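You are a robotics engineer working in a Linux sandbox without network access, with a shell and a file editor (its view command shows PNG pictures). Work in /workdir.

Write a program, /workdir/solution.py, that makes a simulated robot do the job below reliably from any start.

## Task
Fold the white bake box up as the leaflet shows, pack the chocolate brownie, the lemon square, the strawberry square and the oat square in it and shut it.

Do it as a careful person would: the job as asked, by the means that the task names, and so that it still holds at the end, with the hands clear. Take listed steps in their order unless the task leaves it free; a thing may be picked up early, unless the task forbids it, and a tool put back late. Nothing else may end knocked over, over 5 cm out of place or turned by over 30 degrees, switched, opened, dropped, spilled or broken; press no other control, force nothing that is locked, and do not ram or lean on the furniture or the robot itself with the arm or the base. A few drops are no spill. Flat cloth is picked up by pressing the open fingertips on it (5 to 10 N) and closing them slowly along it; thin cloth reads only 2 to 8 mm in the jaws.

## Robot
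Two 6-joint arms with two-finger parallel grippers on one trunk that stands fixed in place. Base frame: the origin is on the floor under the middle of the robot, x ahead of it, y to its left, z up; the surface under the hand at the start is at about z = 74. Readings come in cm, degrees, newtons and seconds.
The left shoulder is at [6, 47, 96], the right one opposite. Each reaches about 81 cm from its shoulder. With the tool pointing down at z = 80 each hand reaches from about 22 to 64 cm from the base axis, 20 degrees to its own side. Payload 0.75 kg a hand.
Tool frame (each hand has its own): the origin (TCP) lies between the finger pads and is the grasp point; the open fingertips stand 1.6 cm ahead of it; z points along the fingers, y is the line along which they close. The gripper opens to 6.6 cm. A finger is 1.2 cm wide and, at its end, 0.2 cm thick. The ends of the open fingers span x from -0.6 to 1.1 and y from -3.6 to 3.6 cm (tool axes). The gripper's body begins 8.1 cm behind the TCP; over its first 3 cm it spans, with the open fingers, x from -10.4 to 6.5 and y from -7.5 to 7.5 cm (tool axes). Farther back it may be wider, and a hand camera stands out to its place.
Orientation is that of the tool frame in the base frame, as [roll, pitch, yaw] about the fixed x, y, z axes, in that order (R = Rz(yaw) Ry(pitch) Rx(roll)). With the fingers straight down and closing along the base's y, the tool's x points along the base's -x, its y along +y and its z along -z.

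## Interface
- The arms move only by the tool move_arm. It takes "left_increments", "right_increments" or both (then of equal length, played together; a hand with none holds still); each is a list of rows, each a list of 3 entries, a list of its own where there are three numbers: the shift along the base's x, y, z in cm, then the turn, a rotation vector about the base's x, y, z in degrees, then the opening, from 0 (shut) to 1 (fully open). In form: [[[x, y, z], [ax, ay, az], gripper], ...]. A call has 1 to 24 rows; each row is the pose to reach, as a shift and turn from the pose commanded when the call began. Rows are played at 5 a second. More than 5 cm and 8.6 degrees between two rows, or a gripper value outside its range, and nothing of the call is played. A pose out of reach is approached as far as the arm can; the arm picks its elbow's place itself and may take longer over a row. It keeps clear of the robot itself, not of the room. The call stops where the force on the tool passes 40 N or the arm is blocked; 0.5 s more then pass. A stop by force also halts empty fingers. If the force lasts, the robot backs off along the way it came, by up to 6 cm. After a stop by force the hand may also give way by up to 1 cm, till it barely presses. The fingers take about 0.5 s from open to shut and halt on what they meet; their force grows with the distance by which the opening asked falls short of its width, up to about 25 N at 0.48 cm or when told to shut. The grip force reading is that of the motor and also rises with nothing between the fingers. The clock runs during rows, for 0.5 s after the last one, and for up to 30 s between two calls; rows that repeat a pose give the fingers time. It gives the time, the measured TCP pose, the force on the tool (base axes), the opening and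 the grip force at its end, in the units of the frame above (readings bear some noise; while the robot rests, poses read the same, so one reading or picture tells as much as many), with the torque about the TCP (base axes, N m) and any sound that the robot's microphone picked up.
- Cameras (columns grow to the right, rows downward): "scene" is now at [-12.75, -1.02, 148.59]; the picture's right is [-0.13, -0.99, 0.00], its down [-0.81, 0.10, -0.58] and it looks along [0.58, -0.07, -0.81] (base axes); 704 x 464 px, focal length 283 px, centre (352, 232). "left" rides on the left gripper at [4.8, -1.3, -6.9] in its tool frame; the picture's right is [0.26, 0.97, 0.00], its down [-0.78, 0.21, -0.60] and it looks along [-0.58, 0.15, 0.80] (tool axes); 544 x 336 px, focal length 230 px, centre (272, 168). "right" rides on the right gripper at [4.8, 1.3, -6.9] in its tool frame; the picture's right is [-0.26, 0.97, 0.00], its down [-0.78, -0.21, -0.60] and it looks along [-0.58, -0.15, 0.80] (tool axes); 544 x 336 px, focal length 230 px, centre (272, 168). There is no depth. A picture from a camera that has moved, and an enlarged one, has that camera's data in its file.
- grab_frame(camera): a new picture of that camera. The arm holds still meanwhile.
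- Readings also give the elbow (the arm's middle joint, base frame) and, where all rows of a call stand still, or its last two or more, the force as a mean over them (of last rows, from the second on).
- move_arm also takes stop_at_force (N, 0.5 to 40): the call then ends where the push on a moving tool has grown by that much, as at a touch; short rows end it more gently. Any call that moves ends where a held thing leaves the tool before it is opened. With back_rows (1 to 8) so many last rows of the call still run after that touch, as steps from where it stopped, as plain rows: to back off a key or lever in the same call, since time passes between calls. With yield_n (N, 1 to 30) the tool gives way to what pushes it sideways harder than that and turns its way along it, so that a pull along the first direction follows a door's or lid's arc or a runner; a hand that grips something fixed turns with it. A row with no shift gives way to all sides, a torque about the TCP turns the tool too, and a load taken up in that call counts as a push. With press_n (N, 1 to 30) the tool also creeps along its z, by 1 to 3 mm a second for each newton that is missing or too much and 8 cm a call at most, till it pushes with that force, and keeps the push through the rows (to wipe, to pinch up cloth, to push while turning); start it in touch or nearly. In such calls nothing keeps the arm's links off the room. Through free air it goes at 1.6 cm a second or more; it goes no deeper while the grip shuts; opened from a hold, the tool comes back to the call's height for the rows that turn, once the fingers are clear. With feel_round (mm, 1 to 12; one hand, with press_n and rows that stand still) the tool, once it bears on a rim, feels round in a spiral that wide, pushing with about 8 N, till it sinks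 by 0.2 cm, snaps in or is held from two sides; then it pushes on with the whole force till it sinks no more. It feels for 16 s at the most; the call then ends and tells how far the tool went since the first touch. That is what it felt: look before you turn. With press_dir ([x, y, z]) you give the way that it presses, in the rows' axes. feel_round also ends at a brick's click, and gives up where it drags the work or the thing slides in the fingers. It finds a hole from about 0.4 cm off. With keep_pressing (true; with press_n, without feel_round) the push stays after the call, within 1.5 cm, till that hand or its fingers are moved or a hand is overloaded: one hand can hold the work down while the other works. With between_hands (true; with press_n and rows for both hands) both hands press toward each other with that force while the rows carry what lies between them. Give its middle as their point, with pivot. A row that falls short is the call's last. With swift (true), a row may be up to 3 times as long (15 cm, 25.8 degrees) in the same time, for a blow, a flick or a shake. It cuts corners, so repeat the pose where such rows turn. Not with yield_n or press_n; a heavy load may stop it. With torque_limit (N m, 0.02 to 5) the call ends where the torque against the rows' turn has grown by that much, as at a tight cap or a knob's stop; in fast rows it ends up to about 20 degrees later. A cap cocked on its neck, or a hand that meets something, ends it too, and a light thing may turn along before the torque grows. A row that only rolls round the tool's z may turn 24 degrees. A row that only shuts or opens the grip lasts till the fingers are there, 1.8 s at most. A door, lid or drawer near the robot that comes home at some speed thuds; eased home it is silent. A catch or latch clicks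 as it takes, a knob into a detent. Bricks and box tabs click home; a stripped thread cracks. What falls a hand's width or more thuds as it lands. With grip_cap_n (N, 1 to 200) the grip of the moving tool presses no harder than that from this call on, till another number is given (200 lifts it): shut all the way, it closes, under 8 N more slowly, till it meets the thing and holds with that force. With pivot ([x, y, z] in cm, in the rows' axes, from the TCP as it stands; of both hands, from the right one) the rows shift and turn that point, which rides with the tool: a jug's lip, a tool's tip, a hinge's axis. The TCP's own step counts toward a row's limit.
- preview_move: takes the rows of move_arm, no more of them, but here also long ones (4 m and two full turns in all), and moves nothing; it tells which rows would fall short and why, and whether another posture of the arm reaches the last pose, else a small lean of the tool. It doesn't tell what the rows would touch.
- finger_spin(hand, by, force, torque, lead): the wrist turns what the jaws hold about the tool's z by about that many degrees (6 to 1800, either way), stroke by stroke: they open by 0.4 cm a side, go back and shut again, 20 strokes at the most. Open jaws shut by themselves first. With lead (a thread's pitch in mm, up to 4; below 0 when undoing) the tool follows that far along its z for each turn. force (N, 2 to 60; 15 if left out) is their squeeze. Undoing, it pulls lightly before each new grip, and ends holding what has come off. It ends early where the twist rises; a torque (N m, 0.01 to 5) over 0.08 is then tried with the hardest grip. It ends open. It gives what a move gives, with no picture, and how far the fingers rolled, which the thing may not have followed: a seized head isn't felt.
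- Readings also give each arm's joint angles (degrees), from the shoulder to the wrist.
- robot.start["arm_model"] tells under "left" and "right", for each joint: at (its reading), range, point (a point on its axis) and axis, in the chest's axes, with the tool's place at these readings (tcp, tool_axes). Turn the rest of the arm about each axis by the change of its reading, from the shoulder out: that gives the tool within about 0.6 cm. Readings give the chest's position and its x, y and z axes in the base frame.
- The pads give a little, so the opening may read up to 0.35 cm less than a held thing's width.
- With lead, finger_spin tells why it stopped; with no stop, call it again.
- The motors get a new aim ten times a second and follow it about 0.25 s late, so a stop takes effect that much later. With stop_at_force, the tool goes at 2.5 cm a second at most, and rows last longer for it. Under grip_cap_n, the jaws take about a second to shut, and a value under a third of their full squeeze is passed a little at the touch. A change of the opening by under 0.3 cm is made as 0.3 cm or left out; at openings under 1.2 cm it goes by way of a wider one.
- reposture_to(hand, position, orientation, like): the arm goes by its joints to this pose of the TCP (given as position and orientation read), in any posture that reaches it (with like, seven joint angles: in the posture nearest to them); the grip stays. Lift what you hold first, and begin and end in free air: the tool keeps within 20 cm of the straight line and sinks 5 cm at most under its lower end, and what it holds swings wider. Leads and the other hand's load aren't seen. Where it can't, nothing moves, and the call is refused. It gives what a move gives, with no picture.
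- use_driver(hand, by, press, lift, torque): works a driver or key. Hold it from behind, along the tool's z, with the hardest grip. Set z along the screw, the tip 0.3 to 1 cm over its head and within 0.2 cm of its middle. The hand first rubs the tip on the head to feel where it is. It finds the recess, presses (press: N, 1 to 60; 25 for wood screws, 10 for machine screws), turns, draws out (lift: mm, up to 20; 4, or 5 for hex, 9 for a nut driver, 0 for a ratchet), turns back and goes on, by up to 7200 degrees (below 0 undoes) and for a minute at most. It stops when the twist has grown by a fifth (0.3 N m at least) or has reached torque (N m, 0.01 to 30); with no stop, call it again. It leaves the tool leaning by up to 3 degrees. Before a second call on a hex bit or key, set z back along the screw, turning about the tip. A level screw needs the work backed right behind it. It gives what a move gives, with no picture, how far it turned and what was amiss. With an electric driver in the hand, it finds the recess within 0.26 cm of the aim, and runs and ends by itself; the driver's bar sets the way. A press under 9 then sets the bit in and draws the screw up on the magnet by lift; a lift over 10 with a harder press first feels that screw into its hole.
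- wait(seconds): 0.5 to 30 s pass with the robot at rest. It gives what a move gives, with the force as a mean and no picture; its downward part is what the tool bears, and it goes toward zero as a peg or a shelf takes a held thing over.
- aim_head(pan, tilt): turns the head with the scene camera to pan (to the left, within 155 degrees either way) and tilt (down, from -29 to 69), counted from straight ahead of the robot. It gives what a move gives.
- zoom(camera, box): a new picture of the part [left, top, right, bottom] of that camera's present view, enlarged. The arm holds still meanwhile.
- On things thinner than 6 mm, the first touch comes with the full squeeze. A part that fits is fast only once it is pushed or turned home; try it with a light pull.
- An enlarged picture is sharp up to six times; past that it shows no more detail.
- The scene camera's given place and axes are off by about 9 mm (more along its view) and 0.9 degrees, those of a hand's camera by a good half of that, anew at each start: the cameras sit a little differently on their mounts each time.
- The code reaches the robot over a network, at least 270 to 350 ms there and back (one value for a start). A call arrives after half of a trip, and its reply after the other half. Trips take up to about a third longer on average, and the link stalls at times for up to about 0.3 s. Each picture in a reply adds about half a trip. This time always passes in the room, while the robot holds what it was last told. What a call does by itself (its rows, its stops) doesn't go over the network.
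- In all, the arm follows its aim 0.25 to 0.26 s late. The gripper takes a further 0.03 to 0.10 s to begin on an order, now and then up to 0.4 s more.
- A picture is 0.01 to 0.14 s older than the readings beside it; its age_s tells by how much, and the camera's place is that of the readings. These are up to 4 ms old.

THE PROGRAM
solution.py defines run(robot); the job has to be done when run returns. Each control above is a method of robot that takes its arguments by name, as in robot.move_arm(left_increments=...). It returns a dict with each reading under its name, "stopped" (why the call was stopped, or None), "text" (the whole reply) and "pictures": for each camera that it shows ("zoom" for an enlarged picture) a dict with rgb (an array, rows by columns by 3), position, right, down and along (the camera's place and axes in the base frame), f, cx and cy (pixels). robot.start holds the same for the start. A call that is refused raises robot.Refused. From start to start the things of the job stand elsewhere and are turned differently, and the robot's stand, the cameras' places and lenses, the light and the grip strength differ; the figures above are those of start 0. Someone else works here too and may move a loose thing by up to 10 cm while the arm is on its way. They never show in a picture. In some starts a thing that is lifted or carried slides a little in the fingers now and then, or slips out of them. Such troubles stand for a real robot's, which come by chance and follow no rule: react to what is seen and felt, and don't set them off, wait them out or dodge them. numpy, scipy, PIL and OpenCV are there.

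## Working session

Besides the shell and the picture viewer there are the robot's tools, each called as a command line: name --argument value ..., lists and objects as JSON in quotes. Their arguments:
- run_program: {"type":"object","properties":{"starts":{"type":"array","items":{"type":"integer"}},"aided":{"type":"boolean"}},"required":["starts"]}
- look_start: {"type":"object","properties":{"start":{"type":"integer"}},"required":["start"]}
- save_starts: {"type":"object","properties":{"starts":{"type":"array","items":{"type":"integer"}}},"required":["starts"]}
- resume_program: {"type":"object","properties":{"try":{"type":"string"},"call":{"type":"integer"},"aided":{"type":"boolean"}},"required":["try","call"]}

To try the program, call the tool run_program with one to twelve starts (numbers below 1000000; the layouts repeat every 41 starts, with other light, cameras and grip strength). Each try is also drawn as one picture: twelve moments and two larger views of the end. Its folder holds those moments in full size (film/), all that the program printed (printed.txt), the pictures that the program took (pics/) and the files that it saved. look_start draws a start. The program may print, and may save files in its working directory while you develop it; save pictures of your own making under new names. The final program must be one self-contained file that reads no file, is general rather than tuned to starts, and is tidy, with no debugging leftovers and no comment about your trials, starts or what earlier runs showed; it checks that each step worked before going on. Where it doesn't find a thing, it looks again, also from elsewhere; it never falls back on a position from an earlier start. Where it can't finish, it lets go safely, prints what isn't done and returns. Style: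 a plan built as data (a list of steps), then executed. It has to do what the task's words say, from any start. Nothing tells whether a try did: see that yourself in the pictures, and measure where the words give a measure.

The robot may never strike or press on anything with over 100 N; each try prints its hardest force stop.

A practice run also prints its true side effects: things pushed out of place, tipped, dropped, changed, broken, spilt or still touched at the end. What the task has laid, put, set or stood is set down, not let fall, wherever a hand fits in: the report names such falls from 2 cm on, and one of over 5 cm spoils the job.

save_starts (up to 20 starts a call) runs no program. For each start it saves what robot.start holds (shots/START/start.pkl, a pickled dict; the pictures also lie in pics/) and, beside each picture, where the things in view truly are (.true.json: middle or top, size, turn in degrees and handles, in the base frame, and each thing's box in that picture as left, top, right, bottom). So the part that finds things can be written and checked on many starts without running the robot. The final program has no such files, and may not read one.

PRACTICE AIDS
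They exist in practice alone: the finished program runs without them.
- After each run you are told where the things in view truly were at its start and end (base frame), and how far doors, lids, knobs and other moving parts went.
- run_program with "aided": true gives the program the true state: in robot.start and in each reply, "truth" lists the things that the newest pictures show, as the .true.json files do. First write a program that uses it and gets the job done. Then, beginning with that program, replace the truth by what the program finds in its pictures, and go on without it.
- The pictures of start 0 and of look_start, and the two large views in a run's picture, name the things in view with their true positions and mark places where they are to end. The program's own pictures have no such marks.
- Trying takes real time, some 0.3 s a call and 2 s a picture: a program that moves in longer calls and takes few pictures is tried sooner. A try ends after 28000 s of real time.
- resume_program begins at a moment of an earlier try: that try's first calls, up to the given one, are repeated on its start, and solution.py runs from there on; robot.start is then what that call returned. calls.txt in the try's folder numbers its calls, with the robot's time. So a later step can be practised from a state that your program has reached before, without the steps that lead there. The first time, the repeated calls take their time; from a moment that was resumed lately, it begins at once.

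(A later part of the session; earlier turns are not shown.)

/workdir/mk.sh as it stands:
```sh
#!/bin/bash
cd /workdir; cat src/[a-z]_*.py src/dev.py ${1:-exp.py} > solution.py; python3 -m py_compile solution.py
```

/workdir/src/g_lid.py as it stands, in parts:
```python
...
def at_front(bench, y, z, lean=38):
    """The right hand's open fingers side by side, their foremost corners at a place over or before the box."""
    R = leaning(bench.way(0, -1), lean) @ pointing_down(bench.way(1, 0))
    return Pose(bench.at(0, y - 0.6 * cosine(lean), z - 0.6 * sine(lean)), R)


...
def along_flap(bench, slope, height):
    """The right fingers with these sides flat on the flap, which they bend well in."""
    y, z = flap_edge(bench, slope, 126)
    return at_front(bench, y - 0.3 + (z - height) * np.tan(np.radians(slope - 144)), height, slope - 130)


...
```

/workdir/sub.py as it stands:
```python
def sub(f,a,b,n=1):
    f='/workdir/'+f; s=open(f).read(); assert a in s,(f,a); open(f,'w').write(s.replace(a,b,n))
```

```bash
cd /workdir && cat > e.py <<'EOF'
from sub import sub
sub('src/g_lid.py','''at_front(bench, y + (z - height)''','''at_front(bench, y - 0.3 + (z - height)''')
EOF
python3 e.py; : > exp.py; ./mk.sh; cat src/f_fold.py
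```

```text
# --------------------------------------------------------------------------
# Levering panels up from the table
# --------------------------------------------------------------------------

@dataclass
class Lever:
    """One finger stands on the box a little inside a crease; the other bears on the panel beyond it.

    While the hand rolls over the standing finger, the panel's edge clings to the other one's pad.
    Once the panel stands steeply enough to the pad, it slides, and closing the fingers folds it on.
    A flat panel needs so hard a pinch that the standing finger may slip as far as the crease.
    """
    middle: np.ndarray    # of the crease
    out: np.ndarray
    length: float
    start: float
    inset: float
    side: int             # which finger stands
    skew: float           # how far the hand leans along the crease, to keep its wrist bent
    SLIDES = 55

    def clinging(self, roll):
        rise = sine(self.start) + self.inset / self.length * sine(roll)
        return max(self.start, roll + np.degrees(np.arcsin(min(sine(self.SLIDES + 1), rise))))

    def farthest(self, roll):
        if self.clinging(roll) - roll < self.SLIDES:
            return self.clinging(roll)
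        return roll + np.degrees(np.arccos(max(-1.0, (0.45 - self.inset * cosine(roll)) / self.length)))

    def flattening(self, angle):
        """The roll at which the free fingertip bears on a panel that is folded far over."""
        radius = self.length - 1.35
        return bearing([self.inset + radius * cosine(angle), radius * sine(angle) - CARD / 2 * cosine(angle)])

    def width(self, roll, angle):
        """The opening that holds the panel at an angle."""
        if angle - roll < 90:
            return self.inset * cosine(roll) + self.length * cosine(angle - roll) + CARD / 2 * sine(angle - roll)
        return (self.inset * sine(angle) + CARD / 2) / sine(angle - roll)

    def pose(self, roll, angle=None, press=0.0):
        """The hand at a roll, open or holding the panel at an angle."""
        raised = CARD / 2 + 0.2 * sine(max(roll, 0)) + 0.6 * sine(abs(self.skew)) * cosine(roll)
        R = leaning(-self.out, roll) @ turn(self.out, self.skew) @ pointing_down(-self.side * self.out)
        pose = Pose(self.middle - self.out * self.inset + UP * raised, R, side=self.side, push=-press * UP)
        if angle is None:
            return pose
        width = min(FULL_GAP, self.width(roll, angle))
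        squeeze = 1.3 + self.inset * (self.start < 12)
        return pose.but(width=width, gap=width - squeeze * (angle - roll < self.SLIDES))


def chord(bench, crease, panel):
    """The length and the angle of the line from a crease to the far edge of its own or a farther panel."""
    near, far = PANELS[crease], PANELS[panel]
    line = bench.within(bench.on(panel, far.crease + far.out * far.length)[0]) - near.crease - UP * CARD / 2
    return np.hypot(line @ near.out, line[2]), bearing([line @ near.out, line[2]])


def lever_for(bench, crease, panel):
    """The way to lever a panel about a crease that best suits the left arm."""
    (length, start), near = chord(bench, crease, panel), PANELS[crease]
    inset = min(4.6, FULL_GAP - 0.45 - length * (max(cosine(start), 0) + 0.04 * sine(start)))
    levers = [Lever(bench.at(*near.crease[:2], CARD / 2), bench.way(*near.out[:2]), length, max(start, 0), inset,
                    side, skew) for skew in (0, -5, 5, -10, 10, -14, 14) for side in (-1, 1)]

    def merit(lever):
        poses = [lever.pose(roll) for roll in range(0, 41, 8)]
        return min(6, slack("left", *poses[:3 if start < 4 else 6])), -abs(lever.skew), slack("left", *poses)

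    return max(levers, key=merit)


def widest_roll(bench, lever, crease, goal):
    """How far the hand can roll before the arm runs out of reach or the gripper meets the box."""
    for roll in range(42, 14, -2):
        poses = [lever.pose(0), lever.pose(roll / 2), lever.pose(roll, min(goal, lever.farthest(roll)))]
        if slack("left", *poses) > 3 and bench.clearance("left", poses[-1], [crease]) > 0.3:
            break
    return roll


def take_stand(bench, lever, roll, force):
    """Set the standing finger down, and move the lever's pivot to where it has landed."""
    stand, wide = lever.pose(roll), lever.out * min(1.2, max(lever.inset, 1.0))
    bench.move("left", stand.shifted(UP * 7 + wide), stand.shifted(UP * 2 + wide), stand.shifted(UP * 1.4),
               stand.shifted(UP * 0.8), step=2, hold=2)
    bench.home_in("left", 0.25)
    bench.move("left", stand.shifted(UP * 0.1), lever.pose(roll, press=force), step=0.9, hold=2)
    miss = (bench.arms["left"].now(lever.side).tip - stand.tip) * [1, 1, 0]
    lever.inset -= miss @ lever.out
    lever.middle = lever.middle + miss - lever.out * (miss @ lever.out)


def flatten(bench, lever, roll, start, goal):
    """Fold a panel on until it lies nearly flat between the fingertips, and let it come back."""
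    def roll_at(angle):
        return min(roll, np.interp(angle, [start, 135], [roll, lever.flattening(135)]), lever.flattening(max(angle, 135)))

    path = [lever.pose(roll_at(angle), angle, 32) for angle in np.linspace(start, goal, 10)]
    bench.move("left", *path, spin=4, jaw=0.5, hold=2, grip_cap_n=14)
    bench.move("left", *[pose.but(push=-15 * UP) for pose in path[::-2]], spin=6, jaw=0.9, hold=0)


def leave_stand(bench, lever):
    """Open and roll back slowly, since a panel that snaps back loses its crease."""
    arm = bench.arms["left"]
    with suppress(Trouble):
        roll = np.degrees(np.arcsin(arm.now().R[:, 2] @ lever.out))
        eased = lever.pose(roll, press=9).but(gap=arm.width + 0.3)
        bench.move("left", eased, eased, lever.pose(0.7 * roll, press=9), lever.pose(2, press=6), jaw=0.45, hold=0)
    bench.move("left", lever.pose(2).shifted(UP * 0.8), lever.pose(0).shifted(UP * 7))


def stroke(bench, _, crease, panel, goal, gives):
    """Lever a panel about a crease toward an angle. Of the two creases on the way, the one named last gives."""
    arm, lever = bench.arms["left"], lever_for(bench, crease, panel)
    bench.approach("left", lever.pose(0).shifted(UP * 7))
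    bench.expect_folding(gives, min(goal, lever.farthest(42)), PANELS_ON[panel])
    widest, first = widest_roll(bench, lever, crease, goal), min(0.0, 0.15 * lever.start - 3)
    force = np.interp(lever.start, [10, 45], [26, 19])

    def press():
        return np.clip(-arm.wanted.push[2] + 0.7 * (force - arm.force[2]), force - 6, force + 14)

    take_stand(bench, lever, first, force + 3)
    with suppress(Trouble):
        bench.move("left", lever.pose(first, lever.start, press()), jaw=0.4, hold=4, grip_cap_n=13)
        for roll in np.linspace(0, widest, 5)[1:]:
            angle = min(goal, lever.clinging(roll))
            bench.move("left", lever.pose(roll, angle, press()), spin=3, jaw=0.3, hold=0,
                       grip_cap_n=np.interp(lever.start, [3, 7], [18, 9]))
            if lever.start < 12 and arm.grip < 2:
                break
        if goal > 150 and lever.inset > lever.length + 0.2 and angle > 80:
            flatten(bench, lever, roll, angle, goal)
        else:
            last = min(goal, lever.farthest(roll), roll + 108)
            while angle + 1 < last and arm.width < lever.width(roll, angle) + 0.35:
                angle = min(angle + 20, last)
                bench.move("left", lever.pose(roll, angle, press() + 6), jaw=0.35, hold=2, grip_cap_n=14)
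    leave_stand(bench, lever)


def square_up(bench, _, name):
    """Pinch a side wall upright, with the inner finger standing on the floor."""
    lever = replace(lever_for(bench, name, name), inset=3.5)
    stand = lever.pose(0, press=12)
    bench.approach("left", lever.pose(0).shifted(UP * 7))
    bench.sight.doubt([name], 3.5)
    take_stand(bench, lever, 0, 12)
    bench.move("left", stand.but(gap=3.3), jaw=0.5, hold=3, grip_cap_n=8)
    bench.move("left", stand, lever.pose(0).shifted(UP * 0.8), lever.pose(0).shifted(UP * 7), jaw=0.6)


# --------------------------------------------------------------------------
# Pushing the sides and the ears round their creases
# --------------------------------------------------------------------------

def holding_pose(bench, hand, spot, others):
    """How a hand best presses both fingertips on a flat spot while the other goes through some poses."""
    def merit(pose):
        return min(slack(hand, pose) / 3, bench.clearance(hand, pose), 3 * bench.headroom(hand, pose) - 2, 4,
                   *(hands_apart({hand: pose, other(hand): working}) for working in others))

    return max((Pose(spot + UP * (CARD + 0.6 * sine(lean)), leaning(toward, lean) @ pointing_down(s * np.cross(UP, toward)))
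                for lean in (15, 25, 35, 42) for toward in map(heading, SIDE[hand] * np.arange(60, 151, 15))
                for s in (-1, 1)), key=merit)


def sweep_poses(bench, name, angles):
    """The shut fingers, upright, as they push a side wall through these angles."""
    panel, poses = PANELS[name], []
    middle, out = bench.at(*panel.crease[:2], CARD / 2), bench.way(*panel.out[:2])
    for angle in angles:
        top = panel.length * sine(angle)
        z = top - 1.1 * sine(max(90, angle))
        at_face = (z * cosine(angle) + CARD / 2) / sine(angle)
        at_edge = panel.length * cosine(angle) + CARD / 2 * sine(angle) + 0.38 * (top - z)
        poses.append(Pose(middle + out * (max(at_face, at_edge) + 0.2) + UP * z, pointing_down(bench.way(-1, 0)), 0.0))
    return poses


def sweep(bench, attempt, name):
    """Push a side wall far over the floor, so that it springs back to upright."""
    start, out = bench.sight.fold(name), bench.way(*PANELS[name].out[:2])
    goal, force = 142, 24 + 4 * min(attempt, 3)
    poses = sweep_poses(bench, name, [start, *np.linspace(start + 15, goal, 9)])
    low = min(1.4, poses[0].tip[2] - TABLE - 0.7) * (start < 65)
    before = poses[0].shifted(out * (0.8 + 0.38 * low) - UP * low)
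    bench.approach("left", before.shifted(UP * 3))
    bench.expect_folding(name, goal + 15, PANELS_ON[name])
    bench.move("left", before, hold=2)
    bench.home_in("left", 0.3)
    with suppress(Trouble):
        bench.move("left", *poses[1:])
        bench.move("left", poses[-1].but(push=-force * UP), hold=12)
    back = sweep_poses(bench, name, np.linspace(goal - 7, 70, 6))
    bench.move("left", *back, back[-1].shifted(out * 0.5 + UP * 4))


def touching(bench, name, spot, folds, R, side):
    """A finger (or both, shut: side 0) as it bears on a panel's outer face, its tip over a spot of the panel."""
    point, axes = bench.on(name, [*spot, 0], folds)
    local = finger_edges(side) @ R.T @ axes
    over = PANELS[name].beyond(local + [*spot, 0]) <= 0
    return Pose(point - axes[:, 2] * (local[over, 2].max() + CARD / 2), R, FULL_GAP * abs(side), side)


def ear_poses(bench, name, angles, pinch):
    """A finger takes an ear round its crease.

    At first that is the outer finger, low down, where it hardly bends the side wall. To pinch, it is the
    inner one, and the outer one backs the side wall up.
    """
    panel = PANELS[name]
    sign, wall = int(np.sign(panel.crease[0])), min(bench.sight.fold(panel.parent), 84)
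    inward, poses = bench.way(-sign, 0), []
    for angle in angles:
        radius = np.interp(angle, [0, 90], [3.8, 3.2 if pinch else 2.4])
        spot = (sign * (10.4 if pinch else 9.4), panel.crease[1] + panel.out[1] * radius)
        folds = {name: angle, panel.parent: wall}
        pose = touching(bench, name, spot, folds, pointing_down(sign * inward), sign if pinch else -sign)
        if pinch:
            behind = bench.on(panel.parent, [sign * 13, panel.crease[1], -CARD / 2], folds)[0]
            pose.gap = min(FULL_GAP, (pose.tip - behind) @ inward + np.interp(angle, [70, 95, 115], [1.5, 0.6, 0]))
        poses.append(pose)
    return poses


def fold_ear(bench, _, name, goal):
    start = bench.sight.fold(name)
    pinch = start > 35
    goal = goal if pinch else 105
    poses = ear_poses(bench, name, np.linspace(start, goal, 11), pinch)
    before = poses[0].shifted(-1.3 * bench.on(name, PANELS[name].crease)[1][:, 2] * [1, 1, 0])
    clear = UP * 5 + bench.way(*np.sign(PANELS[name].crease[:2]) * [3, -2.5]) * (not pinch)
    bench.approach("left", before.shifted(clear))
    bench.expect_folding(name, goal, [PANELS[name].parent])
    bench.move("left", before, step=1.5, hold=2)
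    bench.home_in("left", 0.3)
    with suppress(Trouble):
        bench.move("left", *poses, jaw=0.6, hold=2, grip_cap_n=15)
    back = ear_poses(bench, name, np.linspace(goal, springs_back_to(goal) - 15, 5), pinch)
    bench.move("left", *back, back[-1].shifted(clear), jaw=0.8)


def hold_inner_wall(bench):
    """The right hand holds the flat inner wall down, out of the way of the work on the sides and ears."""
    working = sweep_poses(bench, "right side", [60, 160])
    with bench.supposing(bench.sight.place, {"left side": 82, "right side": 82}):
        for name in ("left front ear", "right front ear"):
            working += ear_poses(bench, name, [0, 45, 90, 110], False) + ear_poses(bench, name, [55, 90], True)
        pose = holding_pose(bench, "right", bench.at(0, -16.3), working)
    bench.hold_down("right", pose, 19)


def place_for_sides(bench):
    return bench.clear_of_slate((max(38.5, bench.near_edge + 14.5), 25, 0), ((-13.5, -20), (13.5, 0)))


def place_for_inner_wall(bench):
    return bench.clear_of_slate(place_for_sides(bench), ((-3, -23), (3, 0)))


def place_for_wings(bench):
    return bench.clear_of_slate((max(39.5, bench.near_edge + 13.5), 15, 0), ((-9, -10), (9, 0)))


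# --------------------------------------------------------------------------
# Rolling the front wall over the ears
# --------------------------------------------------------------------------

FRONT = PANELS["front wall"].crease[1]
LATCHED = {"front wall": 89, "wall top": 83, "inner wall": 97}
SPRUNG = {"front wall": 53, "wall top": 18, "inner wall": 84}


def roll_poses(bench, tilt):
    """The right hand's outer finger raises the front wall, then its inner one takes the inner wall round."""
    def pose(lean, y, z, gap=FULL_GAP):
        R = leaning(bench.way(-1, 0), tilt) @ leaning(bench.way(0, -1), lean) @ pointing_down(bench.way(0, 1))
        return Pose(bench.at(-1, FRONT + y, z + 0.6 * (sine(tilt) - 0.2)), R, gap, -1)

    def raising(angle, clear):
        out = CARD / 2 + clear
        return pose(30, -4 * cosine(angle) - out * sine(angle), CARD / 2 + 4 * sine(angle) - out * cosine(angle))

    def rolling(top, inner, lean):
        folds = {"front wall": 91, "wall top": top, "inner wall": inner}
        _, y, z = bench.within(bench.on("inner wall", PANELS["inner wall"].crease - [0, 3.7, CARD / 2], folds)[0])
        gap = (y - FRONT + 0.05) / cosine(lean)
        return pose(lean, -0.05, z - gap * sine(lean), gap)

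    start = min(bench.sight.fold("front wall"), 80)
    stages = [(6, 81, 30), (7, 97, 28), (9, 112, 24), (12, 125, 20), (18, 133, 15), (28, 135, 8), (50, 122, 2)]
    return [raising(start - 3, 1.2), *[raising(a, 0.2 * cosine(a)) for a in np.linspace(start, 91, 6)],
            pose(30, -0.15, 5.0), pose(30, -0.15, 5.0, 4.3), *[rolling(*stage) for stage in stages]]


def rolling_tilt(bench):
    """How well the right arm can roll the wall, and how far it best tilts toward the robot for that."""
    return max((bench.ease("right", *roll_poses(bench, tilt)[::2], roll_poses(bench, tilt)[-1]) - tilt / 100, tilt)
               for tilt in (12, 20, 28, 34))


@cache
def place_for_rolling(bench):
    def merit(place):
        with bench.supposing(place):
            return rolling_tilt(bench)[0] - abs(place[0] - 35) / 50 - abs(place[2]) / 100

    return max((bench.clear_of_slate((max(x, bench.near_edge + 6.5), 14.5, yaw), ((-9, -9.6), (9, 0)), ((-5, -13.5), (2, 0)))
                for x in (31, 33, 35) for yaw in (0, 10, 20)), key=merit)


def pressing_pose(bench, spot):
    """How the left hand best sets its shut fingertips on a spot beside the right one."""
    def merit(pose):
        return min(slack("left", pose) / 3, *(hands_apart({"left": way, "right": bench.arms["right"].wanted})
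                                              for way in (pose, pose.backed(5))))

    return max((Pose(spot, leaning(heading(toward), lean) @ pointing_down(heading(closing)), 0.0)
                for lean in (20, 30, 40) for toward in range(30, 121, 15) for closing in range(0, 360, 45)), key=merit)


def let_go_of_front(bench, pose):
    wide = pose.but(gap=FULL_GAP).shifted(bench.way(0, -2) + UP * 2)
    bench.move("right", pose, wide, wide.shifted(bench.way(0, -2) + UP * 5), step=1, jaw=0.6)


def press_tabs_home(bench):
    """The right hand keeps the two walls lightly together; both hands push down until the tabs click."""
    right, clicks = bench.arms["right"], bench.rig.clicks
    clamp = right.wanted.shifted(UP * (right.now(-1).tip - right.wanted.tip)[2]).but(push=-4 * UP)
    bench.move("right", clamp)
    bench.withdraw("left")
    presser = pressing_pose(bench, bench.at(6, FRONT + 0.45, 5.5))
    bench.travel("left", presser.backed(12))
    bench.move("left", presser.backed(2).shifted(UP * 0.7), presser.shifted(UP * 0.8), hold=2)
    bench.home_in("left")
    bench.move("left", presser.shifted(-UP * 0.2).but(push=-8 * UP), hold=3)
    with suppress(Trouble):
        for force in (14, 20, 26, 31, 35, 38, 41):
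            clamp = clamp.shifted(-UP * 0.2).but(push=-8 * UP)
            bench.move("right", clamp, hold=3, grip_cap_n=6)
            bench.move("left", presser.shifted(-UP * 0.3).but(push=-force * UP), hold=3)
            if bench.rig.clicks > clicks + 1 or bench.arms["left"].force[2] > 35:
                break
    loose = clamp.but(gap=1.6, width=None, push=np.zeros(3)).shifted(bench.way(0, -0.3))
    bench.move("right", loose, hold=3)
    bench.move("left", presser.shifted(UP), presser.backed(8), hold=2)
    let_go_of_front(bench, loose)
    return bench.rig.clicks > clicks


def roll_front(bench, _):
    right, poses = bench.arms["right"], roll_poses(bench, rolling_tilt(bench)[1])
    bench.hold_down("left", holding_pose(bench, "left", bench.at(0, 1), poses[:1] + poses[6:]), 18)
    bench.approach("right", poses[0].shifted(UP * 6 + bench.way(0, -2)))
    for name, angle in SPRUNG.items():
        bench.sight.expect_fold(name, angle, 13)
    bench.move("right", poses[0], hold=2)
    bench.home_in("right", 0.25)
    with suppress(Trouble):
        for part in (poses[1:8], *([pose] for pose in poses[8:])):
            bench.move("right", *part, step=0.6, jaw=0.4, spin=3, hold=2, grip_cap_n=15)
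        bench.move("right", poses[-1].but(gap=0, width=0.9), hold=5, grip_cap_n=200)
    if right.adrift or right.width > 1.6:
        let_go_of_front(bench, right.now(-1))
    elif press_tabs_home(bench):
        for name, angle in LATCHED.items():
            bench.sight.expect_fold(name, angle, 13 if name == "front wall" else 1)
    bench.withdraw("left")
    for name in PANELS:
        if "side" in name or "front ear" in name:
            bench.sight.expect_fold(name, 87.5, 2.5)
```

```bash
cd /workdir && for r in 089_start12 089_start16; do echo $r; awk '/== 14/,/== 15/' runs/$r/detail.txt | cut -c1-170 | head -34; done
```

```text
089_start12
# == 14 roll the inner wall into its slots call 434 t1111
435 travel L -0.0,12.2,3.3 e -0.0,0.1,-0.0 w6.58 g0 F1,-0,2 box -0.2,0.6,0.4 
437 slide L 7.6,23.6,0.4 e -0.0,0.1,0.1 w6.55 g0 F1,0,21 box 3.0,12.9,-11.0 
438 slide L 0.1,12.2,0.4 e 0.1,0.1,0.1 w6.60 g0 F-1,3,19 box 0.4,1.4,-1.0 ls=80 rs=83
439 slide L -0.0,12.2,8.1 e -0.0,0.1,-0.2 w6.58 g0 F-0,0,-3 box 0.3,1.4,-1.0 
441 travel L -3.3,44.9,27.1 e -0.0,0.1,0.1 w6.58 g0 F3,1,1 box 0.3,1.4,-1.0 
#   442 see 0.97 at 35.3,15.4,8 box -0.0,0.5,0.9
443 travel L -0.0,1.1,4.5 e -0.0,0.1,-0.1 w6.58 g0 F1,-1,2 box -0.0,0.5,0.9 fw=44
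445 hold_down L -0.2,1.1,1.0 e -0.2,0.1,-0.1 w6.58 g0 F-1,2,2 box -0.0,0.5,0.9 
446 bear_down L -0.2,1.1,0.6 e -0.2,0.1,0.0 w6.55 g0 F-3,4,20 box 0.1,0.4,0.9 
448 travel R -0.9,-14.5,7.9 e 0.1,-0.0,0.1 w6.60 g0 F1,0,1 box 0.1,0.4,0.9 
450 roll_front R -1.0,-12.5,1.9 e 0.1,0.0,0.1 w6.60 g0 F-4,-5,2 box 0.1,0.4,0.9 
451 roll_front R -1.0,-9.3,4.1 e 0.0,-0.5,-0.9 w6.60 g0 F4,4,-4 box 0.1,0.4,0.9 lfe=88 fw=83 rfe=88
452 roll_front R -0.9,-9.0,4.7 e 0.1,-0.2,-0.4 w4.28 g1 F4,5,-2 box 0.1,0.4,0.9 lfe=89 fw=88 rfe=89
453 roll_front R -0.6,-8.9,4.1 e 0.3,-0.1,0.3 w4.60 g1 F-3,-5,2 box 0.1,0.4,0.9 lfe=90 fw=90 iw=81 rfe=90
454 roll_front R -0.7,-8.9,3.1 e 0.3,-0.2,0.3 w4.33 g1 F-3,-7,2 box 0.1,0.4,0.9 wt=2 iw=98 rs=82
#   !! 455 stopped in row 4 (left hand): the force on the tool passed its limit at 40 N (the readings are from after the 
455 roll_front R -0.7,-7.0,3.9 e 0.0,0.0,0.0 w3.83 g2 F0,-0,4 box 0.1,0.5,0.9 wt=5 iw=103 ls=81 rfe=91
# PRINT roll the inner wall into its slots: a move ended early (stopped in row 4 (left hand): the force on the tool passed its limit at 40 N (the readings are from after 
456 withdraw L 0.7,2.9,7.7 e 0.4,-0.3,0.6 w6.58 g0 F4,-3,-2 box 0.1,0.5,0.9 iw=104 rfe=90
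457 withdraw R -1.4,-8.6,11.7 e 0.3,0.4,1.3 w4.80 g0 F5,6,-2 box -0.2,2.4,0.9 lfe=84 fw=48 wt=2 iw=86 rfe=85
458 travel L 0.5,3.1,9.0 e 0.3,-0.1,0.5 w6.58 g0 F-0,-0,-3 box -0.2,2.4,0.9 
460 travel L -5.2,43.8,27.0 e -0.0,0.0,0.0 w6.58 g0 F3,1,0 box -0.2,2.4,0.9 
461 travel R -1.4,-8.7,11.8 e 0.2,0.3,1.4 w4.80 g0 F3,4,-1 box -0.2,2.4,0.9 
464 travel R -21.5,-71.0,27.1 e 0.0,-0.0,0.1 w6.60 g0 F3,-2,1 box -0.2,2.4,0.9 
#   465 see 0.97 at 35.1,17.3,8 box 0.0,0.5,0.7 fw=44(48?) wt=27(2?) iw=67(86?)
467 travel L -0.1,12.2,3.4 e -0.1,0.0,0.1 w6.58 g0 F1,-0,2 box 0.0,0.5,0.7 
469 slide L 0.8,14.9,0.4 e -0.1,0.1,0.1 w6.54 g0 F-1,0,21 box 0.1,3.3,-1.0 
470 slide L -0.0,12.4,0.4 e -0.0,0.3,0.1 w6.55 g0 F-2,5,21 box -0.1,0.8,0.0 
471 slide L -0.0,12.3,8.1 e -0.0,0.2,-0.2 w6.58 g0 F1,0,-4 box -0.1,0.8,0.0 
473 travel L -3.3,44.9,27.1 e -0.0,0.2,0.1 w6.58 g0 F3,1,0 box -0.1,0.8,0.0 
#   474 see 0.97 at 34.9,14.8,9 box 0.0,0.5,1.2 iw=64(86?)
475 travel L 0.0,1.0,4.5 e 0.0,0.0,-0.0 w6.58 g0 F0,-1,2 box 0.0,0.5,1.2 fw=47 iw=85
477 hold_down L -0.2,1.1,1.0 e -0.1,0.1,-0.1 w6.58 g0 F-1,1,2 box 0.0,0.5,1.2 
089_start16
# == 14 roll the inner wall into its slots call 488 t1243
489 travel L -0.0,12.6,3.6 e -0.0,0.5,0.3 w6.61 g0 F1,-0,2 box 0.3,0.2,0.5 
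491 slide L 7.8,22.4,0.3 e -0.0,0.2,0.0 w6.54 g0 F-2,2,21 box 3.8,11.3,-11.0 
492 slide L -0.1,12.2,0.4 e -0.1,0.1,0.1 w6.54 g0 F-4,3,16 box 0.2,1.4,-5.0 
493 slide L -0.0,12.1,8.4 e -0.0,-0.0,0.1 w6.61 g0 F-0,-0,-3 box 0.2,1.4,-5.0 
495 travel L -3.2,44.9,27.1 e 0.1,0.2,0.1 w6.61 g0 F3,0,0 box 0.2,1.4,-5.0 
#   496 see 0.97 at 34.9,15.7,5 box 0.3,0.2,-0.4
498 travel L -0.1,12.3,3.3 e -0.1,0.2,0.0 w6.61 g0 F-0,-1,2 box 0.3,0.2,-0.4 
500 slide L 1.0,13.4,0.3 e -0.2,0.1,0.0 w6.54 g0 F-4,3,18 box 0.2,1.4,-5.0 
501 slide L -0.1,12.1,0.3 e -0.1,0.0,0.0 w6.61 g0 F-2,3,20 box -0.2,0.1,-3.0 
502 slide L -0.1,12.1,8.5 e -0.1,-0.0,0.2 w6.61 g0 F-1,0,-4 box -0.2,0.1,-3.0 
504 travel L -3.2,44.7,27.0 e 0.1,-0.0,-0.0 w6.61 g0 F2,-0,0 box -0.2,0.1,-3.0 
#   505 see 0.97 at 34.5,14.5,7 box 0.3,0.1,0.2
506 travel L -0.1,0.9,4.4 e -0.1,-0.1,-0.1 w6.61 g0 F-0,0,0 box 0.3,0.1,0.2 fw=40
508 hold_down L -0.1,0.9,1.0 e -0.1,-0.1,-0.2 w6.61 g0 F-0,1,2 box 0.3,0.1,0.2 
509 bear_down L -0.1,1.0,0.5 e -0.1,0.0,-0.0 w6.58 g0 F-2,0,13 box 0.3,0.1,0.2 
510 bear_down L -0.1,1.0,0.5 e -0.1,0.0,-0.0 w6.58 g0 F0,1,20 box 0.3,0.1,0.2 
512 travel R -0.9,-14.8,7.6 e 0.1,-0.2,0.0 w6.61 g0 F0,1,2 box 0.3,0.1,0.2 
514 roll_front R -1.0,-12.7,1.7 e 0.0,-0.1,0.2 w6.61 g0 F-4,-4,2 box 0.3,0.1,0.2 
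515 roll_front R -0.9,-9.3,4.3 e 0.2,-0.5,-0.7 w6.61 g0 F3,3,-4 box 0.3,0.1,0.2 rs=82 fw=82 rfe=88 lfe=88 ls=83
516 roll_front R -0.9,-9.2,4.7 e 0.1,-0.4,-0.3 w4.34 g0 F4,4,-2 box 0.3,0.1,0.2 fw=84 lfe=89
517 roll_front R -0.8,-8.8,4.0 e 0.2,-0.2,0.2 w4.34 g1 F-3,-6,4 box 0.3,0.1,0.2 fw=89 rfe=90 iw=85 lfe=90
518 roll_front R -0.7,-8.7,3.1 e 0.2,-0.0,0.3 w4.34 g1 F-4,-7,3 box 0.3,0.1,0.2 fw=90 wt=3 iw=100
#   !! 519 stopped in row 4 (left hand): the force on the tool passed its limit at 40 N (the readings are from after the 
519 roll_front R -0.6,-7.2,3.7 e 0.0,0.0,0.0 w2.97 g4 F-1,-4,5 box 0.4,0.3,0.2 rs=84 fw=91 rfe=91 wt=4 iw=119 lfe=91 ls=84
# PRINT roll the inner wall into its slots: a move ended early (stopped in row 4 (left hand): the force on the tool passed its limit at 40 N (the readings are from after 
520 withdraw L 0.6,2.7,7.8 e 0.3,-0.4,0.7 w6.61 g0 F3,-2,-2 box 0.3,0.4,0.2 fw=86 rfe=89 iw=113 lfe=89
521 withdraw R -1.4,-8.4,11.6 e 0.2,0.8,1.5 w4.76 g2 F4,6,-2 box -0.5,-0.2,1.2 z79.2 t12 fw=53 rfe=84 wt=2 iw=106 bw=2 lfe=84
522 travel L 0.5,2.9,9.1 e 0.3,-0.2,0.7 w6.61 g0 F0,1,-3 box -0.5,-0.2,1.2 z79.2 t12 
524 travel L -5.3,44.4,26.8 e 0.0,-0.0,-0.2 w6.61 g0 F3,1,1 box -0.5,-0.3,1.2 z79.3 t12 
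525 travel R -1.4,-8.5,11.7 e 0.2,0.6,1.6 w4.76 g2 F2,3,-2 box -0.5,-0.3,1.2 z79.3 t12 
528 travel R -19.0,-70.7,27.1 e -0.0,0.0,0.1 w6.61 g0 F3,-2,1 box 11.4,-20.6,-0.8 z77.5 t4 fw=50 iw=82
#   529 SEE FAILED  box 11.4,-20.6,-0.8 z77.5 t4 fw=58(50?) wt=33(2?)
#   532 SEE FAILED at 47.0,-5.5,8 box -1.1,-0.6,-2.0 z77.5 t4
```

```bash
cd /workdir && ls runs/089_start12; grep -n "40 N\|stopp" runs/089_start12/calls.txt | head -5 | cut -c1-500; grep -h "ended early" runs/089_start12/printed.txt runs/089_start16/printed.txt | cut -c1-400; cat t20.py t21.py | head -50; grep -l "left hand): the force" runs/0[7-9]*/log.txt
```

```text
calls.txt
ck
detail.txt
film
film.png
keep
log.txt
pics
printed.txt
solution.py
roll the inner wall into its slots: a move ended early (stopped in row 4 (left hand): the force on the tool passed its limit at 40 N (the readings are from after the stop); the commanded pose is now the measured one)
raise the back wall: a move ended early (stopped in row 23 (left hand): the force on the tool passed its limit at 40 N (the readings are from after the stop); the commanded pose is now the measured one)
raise the back wall: a move ended early (stopped in row 23 (left hand): the force on the tool passed its limit at 40 N (the readings are from after the stop); the commanded pose is now the measured one)
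roll the inner wall into its slots: a move ended early (stopped in row 4 (left hand): the force on the tool passed its limit at 40 N (the readings are from after the stop); the commanded pose is now the measured one)
from ld import *
import sys
def load(run,k):
    B=Bench(R0(4)); B.rig.robot.truth={}; restore(B,'%s/ck/%02d'%(run,k)); return B
if __name__=='__main__':
  for run in ['089_start16','089_start12','089_start8','089_start3','089_start1','089_start14','088_start18','088_start0','087_start4']:
    B=load(run,14); pl=place_for_rolling(B); B.sight.expect_place(pl,.1)
    tilt=rolling_tilt(B)[1]; poses=roll_poses(B,tilt); hp=holding_pose(B,'left',B.at(0,1),poses[:1]+poses[6:])
    d=[]
    for p in poses[8:]:
        a,b=arm_spheres('left',posture('left',hp),6.6),arm_spheres('right',posture('right',p),p.opening)
        D=np.linalg.norm(a[:,None,:3]-b[:,:3],axis=2)-a[:,None,3]-b[:,3]; d.append('%.1f%s'%(D.min(),np.unravel_index(D.argmin(),D.shape)) if p is poses[11] else '%.1f'%D.min())
    q=posture('left',hp); _,_,axes,points=chain('left',q); J=np.vstack([np.cross(axes,(hp.tcp-points)/100).T,axes.T])
    print(run,pl,'tilt',tilt,'z',hp.R[:,2],'x',hp.R[:,0],'q',np.degrees(q).round(),'sv %.3f'%np.linalg.svd(J)[1][-1],*d)
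from t20 import *
def handshot(B,run,n,hand,width=6.6):
    d=json.load(open(f'/workdir/runs/{run}/pics/{n}_{hand}.json')); d['rgb']=cv2.imread(f'/workdir/runs/{run}/pics/{n}_{hand}.png')[...,::-1].copy()
    f=sorted(glob.glob(f'/workdir/runs/{run}/keep/*_{hand}.pkl'))[0]; k=pickle.load(open(f,'rb'))['shot']
    s=Shot(d,None,{}); Rt=s.R@k['R'].T; tcp=s.p-Rt@k['p']; q=posture(hand,Pose(tcp+Rt@fingertip(0,6.6),Rt))
    s.hand=hand; s.R,s.p=k['R'],k['p']; s.arms={hand:(q,width)}; B.sight.block_arms(s); return s
def draw(B,s,c,im,col):
    R,p=B.sight.camera(s); P=s.pixels((CAKE_CORNERS@about_z(np.radians(c.yaw)).T+c.middle-p)@R)
    for i in range(8):
        for j in (1,2,4):
            if not i&j: cv2.line(im,tuple(np.int32(P[i])),tuple(np.int32(P[i|j])),col,1,cv2.LINE_AA)
if __name__=='__main__':
  run='089_start12'; B=load(run,20); ims=[]
  print(np.degrees(B.sight.offsets('right')),B.sight.x[18:24],np.degrees(B.sight.offsets('left')))
  for n,mid in ((924,(41.6,-23.3)),(926,(41.6,-23.3)),(959,(49.4,-20.5)),(986,(57.4,-19.2)),(991,(57.4,-19.2)),(1032,(65.4,-16.3)),(1034,(65.4,-16.3)),(1052,(65.4,-16.3))):
    s=handshot(B,run,n,'right'); out=[]; im=s.rgb[...,::-1].copy(); cs=[]
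    for dz in (-1.2,-.8,-.4,0,.4,.8):
        c=fit_cake(B.sight,s,B.white['right'],np.array([*mid,76.2+dz]),2.1); out.append('%.1f,%.1f,%.0f f%.2f'%(*c.middle[:2],c.yaw,c.fit)); cs.append(c)
    draw(B,s,cs[3],im,(0,255,0)); draw(B,s,max(cs,key=lambda c:c.fit),im,(255,0,0)); ims.append(im)
    print(n,np.degrees(s.arms['right'][0]).round(),' | '.join(out))
  mont(ims[4:])
runs/070_start4/log.txt
runs/087_start0/log.txt
runs/087_start3/log.txt
runs/087_start4/log.txt
runs/088_start18/log.txt
runs/089_start1/log.txt
runs/089_start12/log.txt
runs/089_start14/log.txt
runs/089_start16/log.txt
runs/089_start8/log.txt
```

```bash
cd /workdir && python3 t20.py 2>&1 | cut -c1-220; for r in runs/08[7-9]_*; do awk -v r=${r#runs/} '/^== /{s=$2} /passed its limit|blocked/&&/!!/{printf "%s:%s%s ",s,$2,($0~/left hand/?"L":"R")} END{print " <-",r}' $r/log.txt; done; sed -n '/^ *45[0-9]/p' runs/089_start12/calls.txt | cut -c1-200
```

```text
089_start16 [35.  14.5 10. ] tilt 12 z [-0.   -0.42 -0.91] x [-0.   -0.91  0.42] q [ 38.  30. 117.  50.  26.  83.] sv 0.099 3.9 3.8 3.8 4.0(np.int64(20), np.int64(7)) 4.1 3.8 2.7 1.7
089_start12 [35.  14.5 10. ] tilt 12 z [-0.   -0.42 -0.91] x [-0.   -0.91  0.42] q [ 38.  30. 117.  50.  26.  83.] sv 0.099 3.9 3.8 3.8 4.0(np.int64(20), np.int64(7)) 4.1 3.8 2.7 1.7
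089_start8 [35.  14.5 10. ] tilt 12 z [ 0.07 -0.25 -0.97] x [ 0.25 -0.93  0.26] q [ 43.  29. 114.  19.  25. 132.] sv 0.138 2.8 2.7 2.7 2.9(np.int64(20), np.int64(7)) 3.0 3.0 2.3 1.5
089_start3 [37. 17.  0.] tilt 20 z [-0.   -0.42 -0.91] x [-0.   -0.91  0.42] q [ 32.  30. 117.  49.  28.  80.] sv 0.109 4.5 4.4 4.6 4.7(np.int64(20), np.int64(7)) 4.9 4.9 3.9 3.0
089_start1 [31.  14.5 10. ] tilt 12 z [-0.   -0.42 -0.91] x [-0.   -0.91  0.42] q [ 42.  26. 124.  58.  22.  78.] sv 0.076 3.9 3.8 3.8 4.0(np.int64(20), np.int64(7)) 4.1 3.8 2.7 1.7
089_start14 [33.   16.75 20.  ] tilt 20 z [ 0.07 -0.25 -0.97] x [ 0.25 -0.93  0.26] q [ 43.  26. 122.  22.  21. 129.] sv 0.115 2.8 2.8 2.9 3.0(np.int64(20), np.int64(7)) 3.3 3.3 3.0 2.3
088_start18 [35.  14.5 10. ] tilt 12 z [ 0.07 -0.25 -0.97] x [ 0.25 -0.93  0.26] q [ 43.  29. 114.  19.  25. 132.] sv 0.138 2.8 2.7 2.7 2.9(np.int64(20), np.int64(7)) 3.0 3.0 2.3 1.5
088_start0 [35.  14.5 10. ] tilt 12 z [-0.   -0.42 -0.91] x [-0.   -0.91  0.42] q [ 38.  30. 117.  50.  26.  83.] sv 0.099 3.9 3.8 3.8 4.0(np.int64(20), np.int64(7)) 4.1 3.8 2.7 1.7
087_start4 [35.  14.5 10. ] tilt 12 z [ 0.07 -0.25 -0.97] x [ 0.25 -0.93  0.26] q [ 43.  29. 114.  19.  25. 132.] sv 0.138 2.8 2.7 2.7 2.9(np.int64(20), np.int64(7)) 3.0 3.0 2.3 1.5
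5:227L 5:267L 5:299L  <- 087_start0
4:255R 10:561L 10:575L 10:589L 10:603L 10:617L 10:631L 10:645L 10:659L  <- 087_start3
5:247L 5:276L 5:307L 15:765L 17:991L  <- 087_start4
 <- 088_start0
 <- 088_start1
 <- 088_start14
15:649L  <- 088_start18
 <- 088_start3
 <- 088_start8
19:753L 19:768L 19:783L 19:798L 19:813L  <- 089_start1
14:455L 15:561L 19:811L 19:825L  <- 089_start12
19:821L 19:836L 19:853L 19:868L 19:884L  <- 089_start14
3:147L 14:519L  <- 089_start16
 <- 089_start3
3:149L  <- 089_start8
450 1126.8 s move_arm
451 1131.0 s move_arm
452 1133.4 s move_arm
453 1135.0 s move_arm
454 1136.7 s move_arm
455 1138.6 s move_arm
456 1140.6 s move_arm
457 1142.7 s move_arm
458 1144.0 s move_arm
459 1145.1 s reposture_to
```

```bash
cd /workdir && sed -i 's/poses\[:1\] + poses\[6:\]), 18)/poses[:1] + poses[6:]), 16)/' src/f_fold.py && : > exp.py && ./mk.sh && timeout 300 python3 mock.py 5 | tail -1
```

```text
5 38,25,0 35,14,10 40,15,0 31,4,0 | cR12:0.75 lR12:0.74 sR-1:0.94 oR1:0.78 | 
```

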